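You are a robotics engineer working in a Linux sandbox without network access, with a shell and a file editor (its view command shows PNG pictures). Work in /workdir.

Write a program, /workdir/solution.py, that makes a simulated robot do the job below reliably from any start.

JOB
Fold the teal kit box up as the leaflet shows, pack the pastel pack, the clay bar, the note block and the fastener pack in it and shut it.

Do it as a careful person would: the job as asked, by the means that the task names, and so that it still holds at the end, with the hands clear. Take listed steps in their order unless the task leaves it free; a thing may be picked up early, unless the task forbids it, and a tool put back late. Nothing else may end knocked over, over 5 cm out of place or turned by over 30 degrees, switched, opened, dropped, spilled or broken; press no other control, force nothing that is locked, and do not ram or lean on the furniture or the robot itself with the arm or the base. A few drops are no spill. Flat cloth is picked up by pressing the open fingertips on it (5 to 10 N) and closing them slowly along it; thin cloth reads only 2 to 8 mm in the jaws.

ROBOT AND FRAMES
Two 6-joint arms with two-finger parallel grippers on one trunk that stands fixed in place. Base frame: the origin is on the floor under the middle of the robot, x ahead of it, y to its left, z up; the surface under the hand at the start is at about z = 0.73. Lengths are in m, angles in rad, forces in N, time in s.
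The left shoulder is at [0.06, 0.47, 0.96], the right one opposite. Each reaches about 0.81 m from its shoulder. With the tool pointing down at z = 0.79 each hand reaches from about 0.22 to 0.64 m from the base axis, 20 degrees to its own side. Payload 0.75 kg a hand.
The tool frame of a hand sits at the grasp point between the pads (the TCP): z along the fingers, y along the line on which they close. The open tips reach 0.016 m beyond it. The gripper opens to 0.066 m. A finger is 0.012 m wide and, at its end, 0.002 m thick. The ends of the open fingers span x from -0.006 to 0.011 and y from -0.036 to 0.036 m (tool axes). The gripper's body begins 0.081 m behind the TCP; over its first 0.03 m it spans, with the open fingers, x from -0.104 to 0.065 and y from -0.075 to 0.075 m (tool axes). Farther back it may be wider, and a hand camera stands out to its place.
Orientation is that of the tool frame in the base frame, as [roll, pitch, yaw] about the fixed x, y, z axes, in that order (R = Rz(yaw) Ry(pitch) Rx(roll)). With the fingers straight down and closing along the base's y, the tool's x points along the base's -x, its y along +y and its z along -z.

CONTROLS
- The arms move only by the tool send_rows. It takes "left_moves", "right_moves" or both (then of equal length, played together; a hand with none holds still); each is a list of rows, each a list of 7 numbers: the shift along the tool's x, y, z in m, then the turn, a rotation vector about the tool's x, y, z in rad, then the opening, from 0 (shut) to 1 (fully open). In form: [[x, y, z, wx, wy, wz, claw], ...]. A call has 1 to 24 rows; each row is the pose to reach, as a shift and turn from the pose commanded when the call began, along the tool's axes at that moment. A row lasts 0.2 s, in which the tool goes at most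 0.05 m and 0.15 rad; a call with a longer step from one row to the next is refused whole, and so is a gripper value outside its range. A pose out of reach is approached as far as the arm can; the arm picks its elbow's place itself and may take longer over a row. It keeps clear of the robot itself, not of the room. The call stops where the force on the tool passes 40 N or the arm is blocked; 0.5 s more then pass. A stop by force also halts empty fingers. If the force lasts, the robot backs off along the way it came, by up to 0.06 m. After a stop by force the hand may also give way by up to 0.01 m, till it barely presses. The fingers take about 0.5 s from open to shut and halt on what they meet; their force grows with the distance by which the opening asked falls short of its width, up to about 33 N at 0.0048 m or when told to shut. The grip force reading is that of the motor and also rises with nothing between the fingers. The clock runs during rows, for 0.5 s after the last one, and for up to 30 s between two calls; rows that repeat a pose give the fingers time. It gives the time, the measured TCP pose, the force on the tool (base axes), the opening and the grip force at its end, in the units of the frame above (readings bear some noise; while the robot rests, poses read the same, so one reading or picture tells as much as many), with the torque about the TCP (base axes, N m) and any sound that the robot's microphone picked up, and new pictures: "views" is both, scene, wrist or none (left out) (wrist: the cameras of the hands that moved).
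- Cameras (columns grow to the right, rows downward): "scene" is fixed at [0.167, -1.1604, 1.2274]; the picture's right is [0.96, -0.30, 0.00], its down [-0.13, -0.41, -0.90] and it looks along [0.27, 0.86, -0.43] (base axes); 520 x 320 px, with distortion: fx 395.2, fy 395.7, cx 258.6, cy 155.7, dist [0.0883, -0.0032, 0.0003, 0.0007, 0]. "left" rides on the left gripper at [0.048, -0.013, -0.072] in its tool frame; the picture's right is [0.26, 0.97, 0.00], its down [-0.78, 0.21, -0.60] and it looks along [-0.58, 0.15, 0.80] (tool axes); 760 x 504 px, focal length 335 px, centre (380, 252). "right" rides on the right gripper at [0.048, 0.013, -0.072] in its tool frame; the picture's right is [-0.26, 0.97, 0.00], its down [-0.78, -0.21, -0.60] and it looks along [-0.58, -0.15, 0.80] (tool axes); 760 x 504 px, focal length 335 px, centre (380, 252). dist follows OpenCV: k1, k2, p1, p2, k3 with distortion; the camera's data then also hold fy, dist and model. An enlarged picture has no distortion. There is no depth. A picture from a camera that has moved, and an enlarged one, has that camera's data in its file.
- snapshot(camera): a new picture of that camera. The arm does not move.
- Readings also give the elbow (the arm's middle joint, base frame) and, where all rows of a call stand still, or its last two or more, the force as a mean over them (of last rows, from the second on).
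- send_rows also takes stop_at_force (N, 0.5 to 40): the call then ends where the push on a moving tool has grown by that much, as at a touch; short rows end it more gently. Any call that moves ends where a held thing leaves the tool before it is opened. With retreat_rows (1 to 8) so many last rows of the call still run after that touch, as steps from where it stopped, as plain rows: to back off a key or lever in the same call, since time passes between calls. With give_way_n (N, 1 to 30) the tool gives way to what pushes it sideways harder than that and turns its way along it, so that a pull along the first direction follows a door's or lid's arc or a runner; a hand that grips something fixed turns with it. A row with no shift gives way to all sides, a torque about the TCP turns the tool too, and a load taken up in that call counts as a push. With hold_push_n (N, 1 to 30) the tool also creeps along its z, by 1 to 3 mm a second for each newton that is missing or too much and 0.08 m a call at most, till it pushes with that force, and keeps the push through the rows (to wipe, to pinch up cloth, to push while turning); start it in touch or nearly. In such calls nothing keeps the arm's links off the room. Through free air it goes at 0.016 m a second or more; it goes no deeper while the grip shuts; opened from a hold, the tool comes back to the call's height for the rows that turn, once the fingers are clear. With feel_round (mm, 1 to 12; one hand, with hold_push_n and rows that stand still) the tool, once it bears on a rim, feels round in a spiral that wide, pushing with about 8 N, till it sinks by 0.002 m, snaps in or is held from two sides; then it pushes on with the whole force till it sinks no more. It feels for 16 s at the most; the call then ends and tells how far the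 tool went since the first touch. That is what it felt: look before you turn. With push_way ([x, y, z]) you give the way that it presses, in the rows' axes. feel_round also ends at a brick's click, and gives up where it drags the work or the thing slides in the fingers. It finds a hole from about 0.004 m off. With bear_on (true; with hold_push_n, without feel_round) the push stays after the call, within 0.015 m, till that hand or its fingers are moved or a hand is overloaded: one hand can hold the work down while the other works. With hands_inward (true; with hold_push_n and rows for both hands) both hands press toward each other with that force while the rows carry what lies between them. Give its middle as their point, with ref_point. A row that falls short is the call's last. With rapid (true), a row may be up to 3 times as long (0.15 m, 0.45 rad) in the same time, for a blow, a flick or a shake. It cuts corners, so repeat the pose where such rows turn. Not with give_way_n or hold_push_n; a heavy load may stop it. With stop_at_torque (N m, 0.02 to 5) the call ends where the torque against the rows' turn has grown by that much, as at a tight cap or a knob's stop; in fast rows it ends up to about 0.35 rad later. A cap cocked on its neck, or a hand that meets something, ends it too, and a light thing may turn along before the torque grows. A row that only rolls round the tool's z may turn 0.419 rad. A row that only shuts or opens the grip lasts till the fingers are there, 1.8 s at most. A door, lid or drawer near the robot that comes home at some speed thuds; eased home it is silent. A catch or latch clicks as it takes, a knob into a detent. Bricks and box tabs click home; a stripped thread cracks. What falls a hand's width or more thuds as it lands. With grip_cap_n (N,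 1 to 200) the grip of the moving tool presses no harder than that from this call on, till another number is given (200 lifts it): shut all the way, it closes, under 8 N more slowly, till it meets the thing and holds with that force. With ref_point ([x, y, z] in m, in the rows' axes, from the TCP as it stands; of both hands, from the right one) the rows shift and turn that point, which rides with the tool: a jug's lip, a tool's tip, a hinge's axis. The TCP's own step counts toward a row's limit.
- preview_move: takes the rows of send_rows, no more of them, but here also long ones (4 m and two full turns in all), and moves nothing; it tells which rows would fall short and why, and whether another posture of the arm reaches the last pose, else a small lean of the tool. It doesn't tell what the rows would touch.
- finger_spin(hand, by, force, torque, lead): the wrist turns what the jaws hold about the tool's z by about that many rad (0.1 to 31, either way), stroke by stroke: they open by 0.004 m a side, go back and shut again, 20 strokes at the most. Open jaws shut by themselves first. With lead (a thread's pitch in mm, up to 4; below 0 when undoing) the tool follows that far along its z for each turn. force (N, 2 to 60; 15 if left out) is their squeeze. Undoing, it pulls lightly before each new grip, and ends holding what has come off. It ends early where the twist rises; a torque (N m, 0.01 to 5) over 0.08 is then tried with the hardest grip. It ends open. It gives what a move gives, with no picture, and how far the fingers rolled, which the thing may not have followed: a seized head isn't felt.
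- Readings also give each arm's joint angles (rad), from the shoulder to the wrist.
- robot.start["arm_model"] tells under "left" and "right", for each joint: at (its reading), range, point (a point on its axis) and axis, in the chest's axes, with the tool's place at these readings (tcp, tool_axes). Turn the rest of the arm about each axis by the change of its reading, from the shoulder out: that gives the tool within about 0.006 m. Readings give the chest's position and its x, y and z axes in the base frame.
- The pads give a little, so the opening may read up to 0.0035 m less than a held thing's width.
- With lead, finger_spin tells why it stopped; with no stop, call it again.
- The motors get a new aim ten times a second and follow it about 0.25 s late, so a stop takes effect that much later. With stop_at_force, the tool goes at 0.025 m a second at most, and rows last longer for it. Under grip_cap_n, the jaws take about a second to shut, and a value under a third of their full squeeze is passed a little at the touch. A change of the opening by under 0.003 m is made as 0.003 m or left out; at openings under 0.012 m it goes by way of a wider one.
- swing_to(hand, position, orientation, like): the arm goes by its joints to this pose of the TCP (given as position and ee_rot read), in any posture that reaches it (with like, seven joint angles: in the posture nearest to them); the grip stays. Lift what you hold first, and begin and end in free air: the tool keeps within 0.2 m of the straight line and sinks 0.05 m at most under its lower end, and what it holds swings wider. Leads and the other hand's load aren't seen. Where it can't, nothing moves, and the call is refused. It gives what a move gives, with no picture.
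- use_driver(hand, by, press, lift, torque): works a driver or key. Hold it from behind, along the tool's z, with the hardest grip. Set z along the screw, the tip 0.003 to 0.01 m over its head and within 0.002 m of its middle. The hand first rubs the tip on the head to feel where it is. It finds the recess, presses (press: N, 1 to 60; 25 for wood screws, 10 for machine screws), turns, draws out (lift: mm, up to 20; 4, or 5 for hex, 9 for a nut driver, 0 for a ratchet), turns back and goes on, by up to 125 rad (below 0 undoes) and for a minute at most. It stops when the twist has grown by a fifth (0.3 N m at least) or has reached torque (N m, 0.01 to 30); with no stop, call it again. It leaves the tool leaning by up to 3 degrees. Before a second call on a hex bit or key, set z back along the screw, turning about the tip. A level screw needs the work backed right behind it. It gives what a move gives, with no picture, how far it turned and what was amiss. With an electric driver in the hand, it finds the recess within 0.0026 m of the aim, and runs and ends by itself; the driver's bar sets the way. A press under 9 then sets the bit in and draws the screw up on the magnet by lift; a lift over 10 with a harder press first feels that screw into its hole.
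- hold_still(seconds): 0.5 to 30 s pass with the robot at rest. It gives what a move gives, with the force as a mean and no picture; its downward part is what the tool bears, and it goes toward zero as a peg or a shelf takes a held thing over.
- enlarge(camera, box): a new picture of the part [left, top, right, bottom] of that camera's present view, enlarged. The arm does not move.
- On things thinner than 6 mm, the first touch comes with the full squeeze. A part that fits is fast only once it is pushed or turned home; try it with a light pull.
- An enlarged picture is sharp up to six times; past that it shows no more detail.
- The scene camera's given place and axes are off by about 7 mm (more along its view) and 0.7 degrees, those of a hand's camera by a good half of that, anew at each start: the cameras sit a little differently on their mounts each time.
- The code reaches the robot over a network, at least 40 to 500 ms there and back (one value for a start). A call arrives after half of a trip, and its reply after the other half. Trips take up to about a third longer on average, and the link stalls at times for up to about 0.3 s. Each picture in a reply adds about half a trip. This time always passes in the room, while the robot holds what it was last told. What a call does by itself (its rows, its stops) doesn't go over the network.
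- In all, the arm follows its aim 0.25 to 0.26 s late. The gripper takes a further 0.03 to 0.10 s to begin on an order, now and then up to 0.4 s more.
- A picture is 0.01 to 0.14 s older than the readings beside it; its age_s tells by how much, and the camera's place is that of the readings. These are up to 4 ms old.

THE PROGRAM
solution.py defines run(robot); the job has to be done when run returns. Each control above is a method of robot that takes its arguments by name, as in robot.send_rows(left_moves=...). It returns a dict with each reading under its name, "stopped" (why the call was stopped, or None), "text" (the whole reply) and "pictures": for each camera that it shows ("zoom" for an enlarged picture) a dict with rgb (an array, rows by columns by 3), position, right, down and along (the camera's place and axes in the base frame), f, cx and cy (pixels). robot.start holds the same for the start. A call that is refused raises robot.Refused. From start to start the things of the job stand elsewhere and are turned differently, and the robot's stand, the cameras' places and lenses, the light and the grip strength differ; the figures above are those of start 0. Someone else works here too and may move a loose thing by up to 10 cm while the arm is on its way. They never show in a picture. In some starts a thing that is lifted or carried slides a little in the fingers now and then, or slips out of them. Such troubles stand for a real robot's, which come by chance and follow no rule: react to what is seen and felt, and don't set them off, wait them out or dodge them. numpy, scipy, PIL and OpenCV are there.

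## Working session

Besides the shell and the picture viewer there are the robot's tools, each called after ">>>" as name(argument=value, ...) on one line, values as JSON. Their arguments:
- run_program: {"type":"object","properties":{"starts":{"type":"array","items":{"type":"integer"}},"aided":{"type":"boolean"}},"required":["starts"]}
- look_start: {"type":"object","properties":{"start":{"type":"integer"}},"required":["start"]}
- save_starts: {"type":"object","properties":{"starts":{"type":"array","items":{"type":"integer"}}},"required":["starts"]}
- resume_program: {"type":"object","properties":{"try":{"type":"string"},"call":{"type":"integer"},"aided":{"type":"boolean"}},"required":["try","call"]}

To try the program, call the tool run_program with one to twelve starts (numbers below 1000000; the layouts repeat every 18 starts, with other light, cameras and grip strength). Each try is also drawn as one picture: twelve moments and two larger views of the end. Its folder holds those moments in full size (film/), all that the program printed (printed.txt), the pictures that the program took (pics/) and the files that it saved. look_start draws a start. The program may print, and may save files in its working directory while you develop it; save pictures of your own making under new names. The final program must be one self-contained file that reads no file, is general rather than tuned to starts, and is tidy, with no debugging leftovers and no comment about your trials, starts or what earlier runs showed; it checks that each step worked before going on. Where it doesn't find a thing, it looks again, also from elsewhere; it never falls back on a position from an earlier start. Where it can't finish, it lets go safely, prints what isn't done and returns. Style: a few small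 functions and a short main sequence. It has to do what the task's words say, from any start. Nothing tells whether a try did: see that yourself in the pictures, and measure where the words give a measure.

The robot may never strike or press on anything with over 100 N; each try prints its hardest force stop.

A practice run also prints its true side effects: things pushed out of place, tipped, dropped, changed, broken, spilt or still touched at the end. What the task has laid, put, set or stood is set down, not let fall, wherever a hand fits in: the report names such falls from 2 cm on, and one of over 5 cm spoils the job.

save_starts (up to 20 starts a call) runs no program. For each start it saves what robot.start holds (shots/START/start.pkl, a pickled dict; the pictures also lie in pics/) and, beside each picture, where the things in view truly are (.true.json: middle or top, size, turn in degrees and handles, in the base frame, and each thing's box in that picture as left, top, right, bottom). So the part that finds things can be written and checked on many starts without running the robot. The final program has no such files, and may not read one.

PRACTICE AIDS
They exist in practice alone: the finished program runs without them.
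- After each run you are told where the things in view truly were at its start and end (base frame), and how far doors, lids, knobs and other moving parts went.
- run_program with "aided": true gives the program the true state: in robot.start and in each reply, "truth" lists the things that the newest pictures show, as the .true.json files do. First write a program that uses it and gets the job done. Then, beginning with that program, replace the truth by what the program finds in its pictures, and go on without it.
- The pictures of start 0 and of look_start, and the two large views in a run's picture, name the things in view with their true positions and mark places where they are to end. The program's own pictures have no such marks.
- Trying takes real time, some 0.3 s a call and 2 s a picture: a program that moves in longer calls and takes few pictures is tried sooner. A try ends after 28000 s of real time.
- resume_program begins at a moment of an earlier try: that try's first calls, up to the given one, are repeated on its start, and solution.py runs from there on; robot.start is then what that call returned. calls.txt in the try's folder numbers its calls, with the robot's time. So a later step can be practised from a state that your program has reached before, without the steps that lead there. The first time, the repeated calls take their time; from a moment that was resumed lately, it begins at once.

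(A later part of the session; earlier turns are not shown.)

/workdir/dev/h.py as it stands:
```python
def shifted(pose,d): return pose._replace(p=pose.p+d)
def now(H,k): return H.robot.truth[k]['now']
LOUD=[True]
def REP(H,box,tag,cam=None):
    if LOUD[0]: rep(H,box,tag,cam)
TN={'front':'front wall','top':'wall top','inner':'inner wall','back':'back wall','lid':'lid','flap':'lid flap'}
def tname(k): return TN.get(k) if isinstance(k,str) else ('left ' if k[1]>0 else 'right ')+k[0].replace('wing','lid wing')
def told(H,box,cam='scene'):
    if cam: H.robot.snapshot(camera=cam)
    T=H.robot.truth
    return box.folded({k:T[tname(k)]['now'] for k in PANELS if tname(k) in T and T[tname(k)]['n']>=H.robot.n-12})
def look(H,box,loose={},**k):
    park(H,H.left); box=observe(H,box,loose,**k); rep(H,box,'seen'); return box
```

```bash
cd /workdir && ls && wc -l src/*.py dev/*.py && cat build.sh && cat src/10_core.py
```

```text
__pycache__
build.sh
dev
geo.py
m.png
m1.png
pics
runs
shots
solution.py
src
start0
   278 src/10_core.py
    96 src/20_box.py
   183 src/30_vision.py
    38 src/40_survey.py
    80 src/45_track.py
   268 src/50_fold.py
     2 dev/an1.py
     8 dev/an10.py
    17 dev/an11.py
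    25 dev/an12.py
    14 dev/an13.py
    22 dev/an14.py
    35 dev/an2.py
    34 dev/an3.py
    25 dev/an4.py
    44 dev/an5.py
    21 dev/an6.py
    26 dev/an7.py
    36 dev/an8.py
    10 dev/an9.py
    26 dev/c1.py
    23 dev/c2.py
     9 dev/c3.py
    18 dev/c4.py
    10 dev/c5.py
     9 dev/c6.py
    75 dev/clear.py
    73 dev/debug.py
    22 dev/dry.py
    18 dev/e1.py
    19 dev/e10.py
    13 dev/e11.py
    28 dev/e12.py
    31 dev/e13.py
    13 dev/e14.py
    14 dev/e15.py
    12 dev/e16.py
     9 dev/e17.py
    15 dev/e18.py
    12 dev/e19.py
    19 dev/e2.py
    31 dev/e20.py
    18 dev/e21.py
    13 dev/e22.py
    10 dev/e23.py
    13 dev/e24.py
    23 dev/e25.py
    16 dev/e26.py
    23 dev/e27.py
    14 dev/e28.py
    13 dev/e29.py
    16 dev/e3.py
    13 dev/e30.py
    22 dev/e4.py
    22 dev/e5.py
     8 dev/e6.py
     8 dev/e7.py
    18 dev/e8.py
    26 dev/e9.py
    14 dev/easel.py
    13 dev/h.py
    35 dev/kin.py
     9 dev/lib.py
    69 dev/lib0.py
   113 dev/model.py
    14 dev/mont.py
    12 dev/top.py
    16 dev/top2.py
    14 dev/vis.py
  2346 total
#!/bin/bash
# usage: build.sh experiment.py [checkpoint.pkl]
cd /workdir; cat src/*.py dev/debug.py dev/h.py > solution.py
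if [ -n "$2" ]; then echo "CK='$(base64 -w0 $2)'" >> solution.py; fi
cat $1 >> solution.py; python3 -m py_compile solution.py
"""Folds the kit box, packs the four goods and shuts it. Lengths are in mm, fold angles in degrees."""
from collections import namedtuple

import cv2
import numpy as np
from scipy.spatial.transform import Rotation


class Failed(Exception):
    """A step could not be finished."""


# ---------------------------------------------------------------- geometry

def vec(*v):
    return np.array(v, float)


def unit(v):
    return np.asarray(v, float) / np.linalg.norm(v)


def rotv(v):
    return cv2.Rodrigues(np.asarray(v, float))[0]


def logr(R):
    return Rotation.from_matrix(R).as_rotvec()


def turn(axis, rad):
    c, s = np.cos(rad), np.sin(rad)
    return np.array(([[1, 0, 0], [0, c, -s], [0, s, c]], [[c, 0, s], [0, 1, 0], [-s, 0, c]],
                     [[c, -s, 0], [s, c, 0], [0, 0, 1]])[axis])


def Rx(deg):
    return turn(0, np.radians(deg))


def Ry(deg):
    return turn(1, np.radians(deg))


def Rz(deg):
    return turn(2, np.radians(deg))


def cos(deg):
    return np.cos(np.radians(deg))


def sin(deg):
    return np.sin(np.radians(deg))


def gauss_newton(residual, x, sigma, mean, scale, steps=5):
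    """Robust least squares with a Gaussian prior; gives the estimate, its covariance and the residuals."""
    x = np.array(x, float)
    for _ in range(steps):
        r = residual(x)
        J = np.array([(residual(x + e * 0.02) - r) / 0.02 for e in np.eye(len(x))]).T
        w = 0.25 / (1 + (r / scale) ** 2) / max(1, scale)
        H = J.T @ (J * w[:, None]) + np.diag(sigma ** -2.0)
        x = x - np.linalg.solve(H, J.T @ (w * r) + (x - mean) / sigma ** 2)
    return x, np.linalg.inv(H), residual(x)


# ---------------------------------------------------------------- arms

# The point between the fingertips' ends, the tool's axes, the opening and the force to bear with (N).
Pose = namedtuple("Pose", "p R gap push", defaults=(np.zeros(3),))
OPEN = 66.0
TIP = vec(3.4, 0, 15.8)                  # the fingertips' end, from the TCP
DOWN = np.diag([-1.0, 1.0, -1.0])
LINKS = np.array([(0, 0, 0), (60, 0, 300), (200, 0, 0), (100, 0, 0), (100, 0, 0), (99.8, 0, 0)])
FLANGE = np.array([[0, 0, 1.0], [0, 1, 0], [-1, 0, 0]])
LOW = vec(-3.0, -1.75, 0.3, -2.9, -1.75, -2.9)
HIGH = vec(3.0, 1.2, 3.05, 2.9, 2.15, 2.9)
STIFFNESS = vec(70, 215, 185, 75, 110, 30)


class Arm:
    """Kinematics of one arm. Joint values are those of the motors; `offset` turns them into true angles."""

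    def __init__(self, name, reading):
        self.name, self.side = name, 1 if name == "left" else -1
        self.shoulder = vec(60, 470 * self.side, 960)
        self.offset, self.mount = np.zeros(6), np.zeros(6)
        self.read(reading)
        self.gap = self.width
        self.adopt_reading()
        self.sent = self.tcp(self.q + 0.87 * self.friction(self.q)[1])

    def read(self, reading):
        self.reading = (1000 * vec(*reading[self.name + "_position"]),
                        Rotation.from_euler("xyz", reading[self.name + "_ee_rot"]).as_matrix())
        q = vec(*reading[self.name + "_joint angles"])[[0, 1, 3, 4, 5, 6]]
        q *= (-self.side, 1, 1, -self.side, 1, -self.side)
        self.q = self.refine(self.reading[0] + self.reading[1] @ TIP, self.reading[1], q)
        self.width = 1000 * reading[self.name + "_gripper_width"]
        self.force, self.grip = vec(*reading[self.name + "_ft_force"]), reading[self.name + "_gripper_force"]

    def adopt_reading(self):
        """Takes the measured pose for the commanded one, as the robot does after a stop."""
        self.sent, self.goal = self.reading, self.q.copy()
        self.lean, self.trim, self.push = np.zeros(6), np.zeros(6), np.zeros(3)

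    def chain(self, q):
        p, R, points, axes = self.shoulder, np.eye(3), [], []
        for axis, angle, link in zip((2, 1, 1, 0, 1, 0), q - vec(0, 0, np.pi / 2, 0, 0, 0), LINKS):
            points.append(p)
            axes.append(R[:, axis])
            R = R @ turn(axis, angle)
            p = p + R @ link
        R = R @ FLANGE
        return p + R @ TIP, R, np.array(points), np.array(axes)

    def refine(self, p, R, q):
        for _ in range(12):
            p0, R0, points, axes = self.chain(q)
            e = np.r_[(p - p0) / 300, logr(R @ R0.T)]
            if np.abs(e).max() < 1e-5:
                break
            J = np.vstack([np.cross(axes, p0 - points).T / 300, axes.T])
            d = np.linalg.solve(J.T @ J + 1e-4 * np.eye(6), J.T @ e)
            q = q + d * min(1, 0.3 / np.abs(d).max())
        return q

    def tip(self, q):
        """True pose of the fingertips at these motor angles."""
        return self.chain(q + self.offset / 1000)[:2]

    @property
    def pose(self):
        return Pose(*self.tip(self.goal), self.gap, self.push)

    def solve(self, p, R, near=None):
        """Motor angles for a true pose, or None out of reach. `near` picks the wrist's posture."""
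        w = p - R @ (TIP + vec(0, 0, 199.8)) - self.shoulder
        upper, span = np.hypot(60, 300), np.linalg.norm(w)
        if span > upper + 299:
            return None
        rise = np.arcsin(w[2] / span) + np.arccos((upper ** 2 + span ** 2 - 300 ** 2) / (2 * upper * span))
        pitch = np.pi - np.arccos((upper ** 2 + 300 ** 2 - span ** 2) / (600 * upper)) - rise
        waist, shoulder = np.arctan2(w[1], w[0]), np.arctan2(300, 60) - rise
        M = (turn(2, waist) @ turn(1, pitch)).T @ R @ FLANGE.T
        options = [vec(waist, shoulder, pitch + np.pi / 2 - shoulder, np.arctan2(s * M[1, 0], -s * M[2, 0]),
                       s * np.arccos(np.clip(M[0, 0], -1, 1)), np.arctan2(s * M[0, 1], s * M[0, 2]))
                   - self.offset / 1000 for s in (1, -1)]
        q = options[0] if near is None else min(options, key=lambda o: abs(o[3] - near[3]))
        return q if (q > LOW).all() and (q < HIGH).all() else None

    def friction(self, q):
        """Half width of the band in which each joint comes to rest, and the lead that makes up for its sag."""
        tip, _, points, axes = self.chain(q)
        weight = sum(share * np.cross(axes, p - points)[:, 2] * (np.arange(6) <= last) for share, p, last in
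                     ((0.5, points[2], 1), (0.35, points[4], 2), (0.15, tip, 4))) / 1000
        return ((vec(4.8, 4, 5, 2.7, 2.5, 6) + 24 * np.abs(weight)) / 1000, vec(0, 60, 62, 320, 140, 0) * weight / 1000)

    def command(self, q):
        """Makes q the goal; gives the TCP pose to command so that the tip gets there and bears with `push`."""
        step = q - self.goal
        self.lean = np.clip(self.lean + step / 0.0015, -1, 1)
        self.trim *= np.exp(-np.abs(step[:3]).sum() / 0.6)
        self.goal = q
        band, sag = self.friction(q)
        tip, _, points, axes = self.chain(q)
        strain = np.cross(axes, tip - points) @ self.push / 1000 / STIFFNESS
        return self.tcp(q + self.lean * band + sag + strain + self.trim)

    def tcp(self, q):
        p, R = self.chain(q)[:2]
        return p - R @ TIP, R


class Hands:
    """Moves the two arms along paths given in the base frame."""

    def __init__(self, robot):
        self.robot = robot
        self.left, self.right = Arm("left", robot.start), Arm("right", robot.start)
        self.heard = ""

    def play(self, paths, **options):
        """paths: arm -> list of (motor angles, opening, push), a row each. Gives False if the robot stopped short."""
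        rows = []
        for i in range(max(map(len, paths.values()))):
            steps = {}
            for arm, path in paths.items():
                q, arm.gap, arm.push = path[min(i, len(path) - 1)]
                (p0, R0), (p, R) = rows[-1][arm][:2] if rows else arm.sent, arm.command(q)
                steps[arm] = (p0, R0, p - p0, logr(R0.T @ R))
            count = 1 + int(max(max(np.linalg.norm(d) / 48, np.linalg.norm(w) / 0.145) for _, _, d, w in steps.values()))
            rows += [{arm: (p + f * d, R @ rotv(f * w), arm.gap) for arm, (p, R, d, w) in steps.items()}
                     for f in np.arange(1, count + 1) / count]
        return all(self.send(rows[first:first + 24], options) for first in range(0, len(rows), 24))

    def send(self, rows, options):
        moves = {}
        for arm in rows[0]:
            (p0, R0), arm.sent = arm.sent, rows[-1][arm][:2]
            moves[arm.name + "_moves"] = np.array([[*(R0.T @ (p - p0) / 1000), *logr(R0.T @ R), np.clip(gap / OPEN, 0, 1)]
                                                   for p, R, gap in (row[arm] for row in rows)]).tolist()
        reply = self.robot.send_rows(**moves, **options)
        self.heard += reply["text"]
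        for arm in (self.left, self.right):
            arm.read(reply)
        DEBUG_LOG(self, reply)
        short = [arm for arm in (self.left, self.right) if reply["stopped"] or arm.name + " hand out of reach" in reply["text"]]
        for arm in short:
            if arm in rows[0]:
                arm.adopt_reading()
            else:
                arm.sent = arm.reading
        for arm in short:
            if arm not in rows[0] and arm.push.any():
                self.stay(arm)
        return not short

    @staticmethod
    def straight(arm, poses, speed):
        """Rows along straight lines through the poses, at `speed` mm a row."""
        q, path = arm.goal, []
        here = arm.pose
        for pose in poses:
            w = logr(here.R.T @ pose.R)
            count = int(np.ceil(max(np.linalg.norm(pose.p - here.p) / speed, np.linalg.norm(w) / min(0.125, speed / 70), 0.1)))
            for f in np.arange(1, count + 1) / count:
                q = arm.solve(here.p + f * (pose.p - here.p), here.R @ rotv(f * w), q)
                if q is None:
                    raise Failed(f"the {arm.name} hand cannot reach {np.round(pose.p)}")
                path.append((q, here.gap + f * (pose.gap - here.gap), here.push + f * (pose.push - here.push)))
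            here = pose
        return path

    @staticmethod
    def by_joints(arm, pose):
        """Rows that take the joints evenly to a pose."""
        q = arm.solve(pose.p, pose.R)
        if q is None:
            raise Failed(f"the {arm.name} hand cannot reach {np.round(pose.p)}")
        fine = [arm.goal + f * (q - arm.goal) for f in np.linspace(0, 1, 13)]
        tips = [arm.tip(a) for a in fine]
        most = max(max(np.linalg.norm(b[0] - a[0]) / 32, np.linalg.norm(logr(a[1].T @ b[1])) / 0.11)
                   for a, b in zip(tips, tips[1:]))
        count = int(12 * most) + 1
        return [(arm.goal + (q - arm.goal) * (i + 1) / count, pose.gap, pose.push) for i in range(count)]

    def line(self, arm, *poses, speed=20, **options):
        return self.play({arm: self.straight(arm, poses, speed)}, **options)

    def insist(self, arm, *poses, speed=20):
        """Works through the poses; after a stop it goes on from the nearest of them."""
        for _ in range(3):
            if self.line(arm, *poses, speed=speed):
                return
            poses = poses[int(np.argmin([np.linalg.norm(pose.p - arm.pose.p) for pose in poses])):]
        raise Failed(f"the {arm.name} hand is blocked")

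    def swing(self, arm, pose):
        return self.play({arm: self.by_joints(arm, pose)})

    def stay(self, arm, gap=None, rows=2, **options):
        return self.play({arm: [(arm.goal, arm.gap if gap is None else gap, arm.push)] * rows}, **options)

    def settle(self, arm, within=1.2):
        """Corrects what friction has left between the goal and the reading, in free air."""
        for _ in range(3):
            error = arm.goal - arm.q
            if np.linalg.norm(arm.tip(arm.goal)[0] - arm.tip(arm.q)[0]) < within:
                break
            band = arm.friction(arm.goal)[0]
            wrong = np.abs(error) > vec(0.7, 0.7, 1, 3, 2, 5) / 1000
            lean = np.where(wrong, np.sign(error), arm.lean)
            arm.trim += np.where(lean == arm.lean, error * wrong, -0.25 * lean * band)
            arm.lean = lean
            self.stay(arm)
```

```bash
cd /workdir && cat src/20_box.py src/50_fold.py
```

```text
# ---------------------------------------------------------------- the box

CARD = 3.0


def _across(half):
    return half + [(u, -v) for u, v in half[::-1]]


def _panels():
    """name: (parent, a point of the crease, its axis, outline) on the flat blank; x runs to the lid, y to the left."""
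    panels = {
        "floor": (None, None, None, _across([(-66.5, 81.5), (66.5, 81.5)])),
        "front": ("floor", (-66.5, 0), (0, 1), _across([(-109.6, 83), (-66.5, 83)])),
        "top": ("front", (-109.6, 0), (0, 1), _across([(-116.3, 78.5), (-109.6, 78.5)])),
        "inner": ("top", (-116.3, 0), (0, 1), _across([(-157, 76.7), (-116.3, 78.5)])),
        "back": ("floor", (66.5, 0), (0, -1), _across([(66.5, 83), (109.6, 83)])),
        "lid": ("back", (109.6, 0), (0, -1), _across([(109.6, 78), (232.3, 78)])),
        "flap": ("lid", (232.3, 0), (0, -1), _across([(232.3, 72.7), (266.6, 61)])),
    }
    for s in (1, -1):
        for name, parent, point, axis, outline in (
            ("side", "floor", (0, 81.5), (s, 0), [(-64.5, 81.5), (-64.5, 124.6), (63.2, 124.6), (63.2, 81.5)]),
            ("front ear", ("side", s), (-63.2, 0), (0, 1),
             [(-117.4, 83.6), (-117.4, 112.6), (-98.5, 122.4), (-63.2, 122.4), (-63.2, 83.6)]),
            ("back ear", ("side", s), (63.2, 0), (0, -1), [(63.2, 85), (63.2, 122.7), (93, 122.7), (112, 113), (112, 85)]),
            ("wing", "lid", (0, 77.1), (s, 0),
             [(114.7, 77.1), (117, 86.5), (125.7, 96.3), (138, 104.8), (154, 112.7), (211.8, 112.7), (225.7, 77.1)]),
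        ):
            panels[name, s] = (parent, (point[0], point[1] * s), axis, [(u, v * s) for u, v in outline])
    return panels


def _rim_samples():
    """Points along every panel's outline: panel number, place and direction on the blank."""
    rows = []
    for k, (_, _, _, outline) in enumerate(PANELS.values()):
        for a, b in zip(np.array(outline, float), np.roll(outline, -1, 0)):
            length = np.linalg.norm(b - a)
            count = int((length - 3) / 4 + 0.5)
            rows += [[k, *(a + (b - a) * (1.5 + (i + 0.5) / count * (length - 3)) / length), *unit(b - a)]
                     for i in range(count)]
    return np.array(rows)


PANELS = _panels()
RIM = _rim_samples()


class Box:
    """Where the box stands (the middle of its floor, on the table) and how far each crease is folded."""

    def __init__(self, x, y, yaw, z=730.0, folds=None):
        self.x, self.y, self.yaw, self.z = x, y, yaw, z
        self.folds = dict(folds or {})

    @property
    def R(self):
        return Rz(self.yaw)

    @property
    def origin(self):
        return vec(self.x, self.y, self.z)

    def folded(self, folds):
        return Box(self.x, self.y, self.yaw, self.z, {**self.folds, **folds})

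    def pose(self, p, R, gap, push=(0, 0, 0)):
        """A pose of the fingertips, from the box's frame into the base frame."""
        return Pose(self.origin + self.R @ np.asarray(p, float), self.R @ R, gap, self.R @ np.asarray(push, float))

    def local(self, p):
        return self.R.T @ (p - self.origin)

    def frames(self):
        """name -> (R, t), which take a point of the flat blank's middle plane into the base frame."""
        frames = {"floor": (self.R, self.origin + vec(0, 0, CARD / 2))}
        for name, (parent, point, axis, _) in PANELS.items():
            if parent:
                R, c = rotv(np.radians(self.folds.get(name, 0)) * vec(*axis, 0)), vec(*point, 0)
                Rp, tp = frames[parent]
                frames[name] = (Rp @ R, tp + Rp @ (c - R @ c))
        return frames

    def place(self, panel, points):
        """Points of the blank, each on the panel of the given number, in the base frame."""
        frames = self.frames()
        R, t = (np.array([frames[name][i] for name in PANELS]) for i in (0, 1))
        return np.einsum("nij,nj->ni", R[panel], points) + t[panel]

    def solids(self):
        """The corners of each panel's two faces."""
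        return [np.array([(u, v, z) for z in (-CARD / 2, CARD / 2) for u, v in PANELS[name][3]]) @ R.T + t
                for name, (R, t) in self.frames().items()]


# ---------------------------------------------------------------- folding

def heading(deg):
    return vec(cos(deg), sin(deg), 0)


def by_finger(box, point, toward, lean, gap, push=(0, 0, 0), tilt=0):
    """The pose in which the finger on the side `toward` has its tip at the point; the jaws open along that heading."""
    R = Rx(tilt) @ axes(toward, lean, toward + 90 * np.sign(sin(-135 - toward)))
    y = R[:, 1] * np.sign(R[:, 1] @ heading(toward))
    return box.pose(vec(*point) - y * gap / 2, R, gap, push)


def raised(pose, height):
    return pose._replace(p=pose.p + (0, 0, height), push=np.zeros(3))


def pressing(box, u, v, toward, lean, camera, force=16):
    return box.pose((u, v, CARD + 1), axes(toward, lean, camera), 1.5, (0, 0, -force))


def hold_down(hands, arm, pose):
    """Pins the card to the table with the shut fingers."""
    hands.swing(arm, raised(pose, 110))
    hands.line(arm, raised(pose, 8))
    hands.line(arm, pose, speed=3)


def let_go(hands, arm):
    pose = arm.pose
    hands.line(arm, raised(pose, 6), speed=3)
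    hands.line(arm, raised(backed(pose, 50), 70))


class Arc:
    """The arc on which a panel turns up from the table: where its crease is, which way it lies, how far it reaches."""

    def __init__(self, box, crease, toward, reach, moment, slant=0, tilt=0):
        self.box, self.crease, self.toward, self.reach = box, vec(*crease, CARD / 2), toward, reach
        self.lift, self.slant, self.tilt = moment / reach, slant, tilt

    def along(self, angle):
        return heading(self.toward) * cos(angle) + (0, 0, sin(angle))

    def pose(self, angle, depth, lean, gap, push=(0, 0, 0), clear=0):
        """The outer finger against the panel's edge, with its tip `depth` beyond it, or `clear` farther out."""
        edge = self.crease + self.reach * self.along(angle) - CARD / 2 * self.along(angle + 90)
        tip = edge - depth * self.along(max(angle, 85 - lean)) + clear * heading(self.toward)
        return by_finger(self.box, tip, self.toward + self.slant, lean, gap, push, self.tilt)

    def turn_up(self, hands, arm, rest, angle, leans, gap):
        """Presses a fingertip on the edge and lifts it by friction until the tip is under it and turns it on."""
        first = min(15, self.reach * sin(rest))

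        def pose(a, clear=0):
            depth = np.interp(a, (rest + 25, rest + 55), (first, 15 if first > 2 else first))
            press = (3 + 2.3 * self.lift) * np.interp(a, (25, 75), (1 - first / 30, 0 if first > 2 else 1))
            lift = self.lift * np.interp(a, (rest, rest + 14, 60, 90), (0, 1, 1, 1.4))
            press = max(press, 11 * (a == 0))
            push = lift * self.along(a + 90) - press * (self.along(a) + sin(self.slant) * heading(self.toward + 90))
            return self.pose(a, depth, np.interp(a, (rest + 20, angle), leans), gap, push * (not clear), clear)

        start, down = pose(rest, 5 + first / 4), vec(0, 0, -3 * (first < 15))
        hands.swing(arm, backed(start, 70))
        hands.line(arm, backed(start, 7))
        hands.settle(arm)
        hands.line(arm, start._replace(push=down), speed=2)
        hands.line(arm, pose(rest)._replace(push=pose(rest).push + down), speed=1.5)
        REP(hands, self.box, 'preload')
        hands.line(arm, *[pose(a) for a in np.linspace(rest + np.degrees(8 / self.reach), angle, int((angle - rest) / 11) + 1)], speed=16)
        REP(hands, self.box, 'turned', 'scene')
        return pose


def fold_side(hands, box, s):
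    pusher, holder = (hands.left, hands.right)[::s]
    hold_down(hands, holder, pressing(box, 10, 0, -90, 25, 180) if s > 0 else pressing(box, 10, 35, 100, 40, 190))
    arc, rest = Arc(box, (-15, 81.5 * s), 90 * s, 43.1, 200), box.folds.get(("side", s), 0)
    if rest < 4:
        back = [arc.turn_up(hands, pusher, 0, 42, (9, 9), 56)(38, 16)]
    else:
        pose = arc.turn_up(hands, pusher, rest, 145, (14, 37), 36)
        hands.settle(pusher, 2)
        hands.robot.hold_still(seconds=12)
        back = [pose(a, 1) for a in (125, 110, 95, 80)] + [pose(70, 8)]
    hands.line(pusher, *back, raised(back[-1], 70), speed=12)
    let_go(hands, holder)


def on_panel(box, name, point, fingers, camera, gap):
    """The pose that straddles a panel; the point and the directions of fingers and camera are those on the flat blank."""
    R, t = box.frames()[name]
    z = unit((*fingers, 0))
    y = unit(np.cross(z, (*camera, 0)))
    return Pose(t + R @ vec(*point, 0), R @ np.array([np.cross(y, z), y, z]).T, gap)


def backed(pose, distance):
    return pose._replace(p=pose.p - distance * pose.R[:, 2], push=np.zeros(3))


def pinch(hands, arm, pose, *then):
    """Comes down over the card with the jaws as open as in the pose, goes on through `then`, and shuts them on it."""
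    hands.swing(arm, backed(pose, 75))
    hands.line(arm, backed(pose, 35))
    hands.settle(arm)
    hands.line(arm, pose, *then, speed=10)
    hands.stay(arm, 0, 3)


def release(hands, arm, gap):
    hands.stay(arm, gap, 2)
    hands.line(arm, backed(arm.pose, 80))


def ear_grip(box, end, s, angle, gap):
    name = ("front ear" if end < 0 else "back ear", s)
    return on_panel(box.folded({name: angle}), name, (end * 102, s * 106), (0.17 * end, -s), (end * s, 0), gap)


def fold_ear(hands, box, end, s):
    """Twists a front (end = -1) or back (end = 1) ear well past square, so that it stays turned in."""
    arm, rest = hands.right, box.folds.get(("front ear" if end < 0 else "back ear", s), 0)
    pinch(hands, arm, ear_grip(box, end, s, rest, 26))
    REP(hands, box, 'pinched', 'scene')
    hands.line(arm, *[ear_grip(box, end, s, a, 0) for a in np.linspace(rest, 149, 12)])
    REP(hands, box, 'twisted', 'scene')
    hands.robot.hold_still(seconds=12)
    hands.line(arm, *[ear_grip(box, end, s, a, 0) for a in np.linspace(149, 90, 6)])
    release(hands, arm, 22)
    REP(hands, box, 'released', 'scene')


def carry(hands, box, x, y):
    """Slides the box by its right side to a place, square to the robot."""
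    def grip(f, gap):
        moved = Box(box.x + f * (x - box.x), box.y + f * (y - box.y), (1 - f) * box.yaw, box.z, box.folds)
        return on_panel(moved, ("side", -1), (0, -104), (0, 1), (-1, 0), gap)

    pinch(hands, hands.right, grip(0, 26))
    hands.line(hands.right, grip(0.5, 0), grip(1, 0), speed=12)
    release(hands, hands.right, 22)
    return Box(x, y, 0, box.z, box.folds)


def chord(box, name, point, crease, toward):
    """Length and slope of the line from a crease on the table to a point of the blank."""
    R, t = box.frames()[name]
    d = box.local(t + R @ vec(*point, 0)) - vec(*crease, CARD / 2)
    return np.hypot(d @ heading(toward), d[2]), np.degrees(np.arctan2(d[2], d @ heading(toward)))


def on_inner_wall(box, folds, radius, finger, lean, gap, force=0, clear=0):
    """The near (180) or the far (0) fingertip on the inner wall's outer face, `radius` from its crease."""
    R, t = box.folded(dict(zip(("front", "top", "inner"), folds))).frames()["inner"]
    point, normal = box.local(t + R @ vec(-116.3 - radius, -42, -CARD / 2 - clear)), box.R.T @ R[:, 2]
    return by_finger(box, point, finger, lean if finger else -lean, gap, force * normal, 16)


def tipped(box, pose, u, angle):
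    """The pose after the box has been tipped forward (backward if negative) about its crease at u."""
    R, crease = box.R @ Ry(angle) @ box.R.T, box.origin + box.R @ vec(u, 0, CARD / 2)
    return pose._replace(p=crease + R @ (pose.p - crease), R=R @ pose.R)


def crease_front(hands, box):
    """Pins the front wall and tips the box's body up over it, so that the wall stands off the table afterwards."""
    hold_down(hands, hands.left, pressing(box, -82, -15, 130, 33, 175))
    grip = on_panel(box, ("side", -1), (35, -104), (-0.36, 1), (-1, 0), 24)
    pinch(hands, hands.right, grip)
    arc = [tipped(box, grip._replace(gap=0), -66.5, -a) for a in np.linspace(0, 54, 7)]
    hands.line(hands.right, *arc, speed=12)
    REP(hands, box, 'tipped', 'scene')
    hands.robot.hold_still(seconds=10)
    hands.line(hands.right, *arc[:3:-1], speed=12)
    let_go(hands, hands.left)
    hands.line(hands.right, *arc[3::-1], speed=12)
    release(hands, hands.right, grip.gap)


def raise_front(hands, box):
    reach, rest = chord(box, "inner", (-157, 0), (-66.5, 0), 180)
    pose = Arc(box, (-66.5, -42), 180, reach, 260, tilt=16).turn_up(hands, hands.right, rest, 98, (2, 15), OPEN)
    back = [pose(85, 1), pose(70, 1), pose(55, 1), pose(45, 6)]
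    hands.line(hands.right, *back, raised(back[-1], 50), speed=12)


def roll_front(hands, box):
    arm = hands.right
    start = on_inner_wall(box, (47, 0, 0), 33, 0, 14, 2, 0, 20)
    hands.swing(arm, raised(start, 50))
    hands.line(arm, start)
    hands.settle(arm)
    hands.line(arm, on_inner_wall(box, (47, 0, 0), 33, 0, 14, 2, 0, 6), speed=5)
    for folds, push, gap, clear in (((70, 3, 3), (2, 0, 0), 20, 2), ((89, 10, 10), (3, 0, -1), 50, 0), ((89, 30, 13), (3, 0, -4), 60, 0), ((88, 50, 13), (1, 0, -6), 60, 0), ((87, 67, 13), (0, 0, -7), 60, 0), ((87, 84, 13), (-1, 0, -7), 60, 0), ((88, 96, 17), (-2, 0, -7), 60, 0)):
        hands.insist(arm, on_inner_wall(box, folds, 34, 0, 18, gap, 0, clear)._replace(push=vec(*push)), speed=6)
        REP(hands, box, str(folds), 'right')
    for folds, lean, r in (((90, 96, 30), 12, 37), ((90, 96, 44), 5, 41), ((90, 96, 56), -3, 43)):
        far = box.local(on_inner_wall(box, folds, r, 0, 0, 0).p)
        pose = on_inner_wall(box, folds, r, 0, lean, (far[0] + 68) / cos(lean) + 3)
        hands.insist(arm, pose._replace(push=vec(0, 0, -9)), speed=5)
    hands.insist(arm, box.pose((-62, -42, 7), box.R.T @ pose.R, 0), speed=3)
    hands.stay(arm, 0, 4)
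    REP(hands, box, 'squeezed', 'right')


def crease_back(hands, box):
    """Tips the box's body backward by its front wall, so that the back wall and the lid stand off the table afterwards."""
    grip = box.pose((-63, -42, 26), axes(0, 0, -90), 32)
    pinch(hands, hands.right, grip)
    arc = [tipped(box, grip._replace(gap=0, push=vec(0, 0, -2)), 66.5, a) for a in np.linspace(0, 54, 7)]
    hands.line(hands.right, *arc, speed=12)
    REP(hands, box, 'tipped', 'scene')
    hands.robot.hold_still(seconds=10)
    hands.line(hands.right, *arc[::-1], speed=12)
    release(hands, hands.right, grip.gap)


def on_floor(box, s):
    """The pose in which the left (s = 1) or the right (s = -1) hand pins the floor, clear of the upright lid."""
    return pressing(box, -15, 12 * s, 100 * s, 32, 90 * s, 20)


def on_front_wall(box, gap):
    """The left hand's grip on the front wall, which leaves the room over the box to the right hand."""
    return box.pose((-63, 40, 31), axes(90, 42, -90), gap)


def wing_grip(box, s, angle, gap):
    """The grip on a wing's far corner. The hand tilts outward as the wing turns, to keep the inner finger off the lid."""
    tilt = np.interp(angle, (40, 135), (0, 40))
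    return on_panel(box.folded({("wing", s): angle}), ("wing", s), (203, 103 * s), (-cos(tilt), -s * sin(tilt)), (0, s), gap)


def fold_wing(hands, box, s):
    """Pulls the lid upright by a wing and twists the wing well past square."""
    def grip(angle, gap=0):
        back = np.interp(angle, (30, 110), (0, 1))
        return wing_grip(box.folded({"back": 58 - 6 * back, "lid": 36 - 10 * back}), s, angle, gap)

    arm, rest = hands.right, box.folds.get(("wing", s), 0)
    pinch(hands, arm, Pose(wing_grip(box, s, rest, 0).p, Rx(12 * (s > 0)) @ grip(rest).R, 40), grip(rest, 10))
    REP(hands, box, 'pinched', 'scene')
    hands.line(arm, *[grip(a) for a in np.linspace(rest, 163, 13)])
    REP(hands, box, 'twisted', 'scene')
    hands.robot.hold_still(seconds=12)
    hands.line(arm, *[grip(a) for a in np.linspace(163, 100, 6)])
    REP(hands, box, 'back', 'scene')
    release(hands, arm, 20)
    REP(hands, box, 'released', 'scene')


def flap_grip(box, back, lid, flap, gap):
    return on_panel(box.folded({"back": back, "lid": lid, "flap": flap}), "flap", (247, -10), (-1, 0), (0, -1), gap)


def on_flap(box, back, lid, flap, push=(0, 0, 0), clear=0):
    """The back of the shut fingers on the flap's edge."""
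    R, t = box.folded({"back": back, "lid": lid, "flap": flap}).frames()["flap"]
    return box.pose(box.local(t + R @ vec(266.6, -10, -CARD / 2)) + (17, 0, clear - 4), axes(180, 44, -90), 1.5, push)


def on_lid(box, back, lid, along, lean, gap=OPEN, push=(0, 0, 0)):
    """The far fingertip on the lid's outer face, `along` from its hinge."""
    R, t = box.folded({"back": back, "lid": lid}).frames()["lid"]
    return by_finger(box, box.local(t + R @ vec(109.6 + along, 5, -CARD / 2)), 0, lean, gap, push, 10)
```

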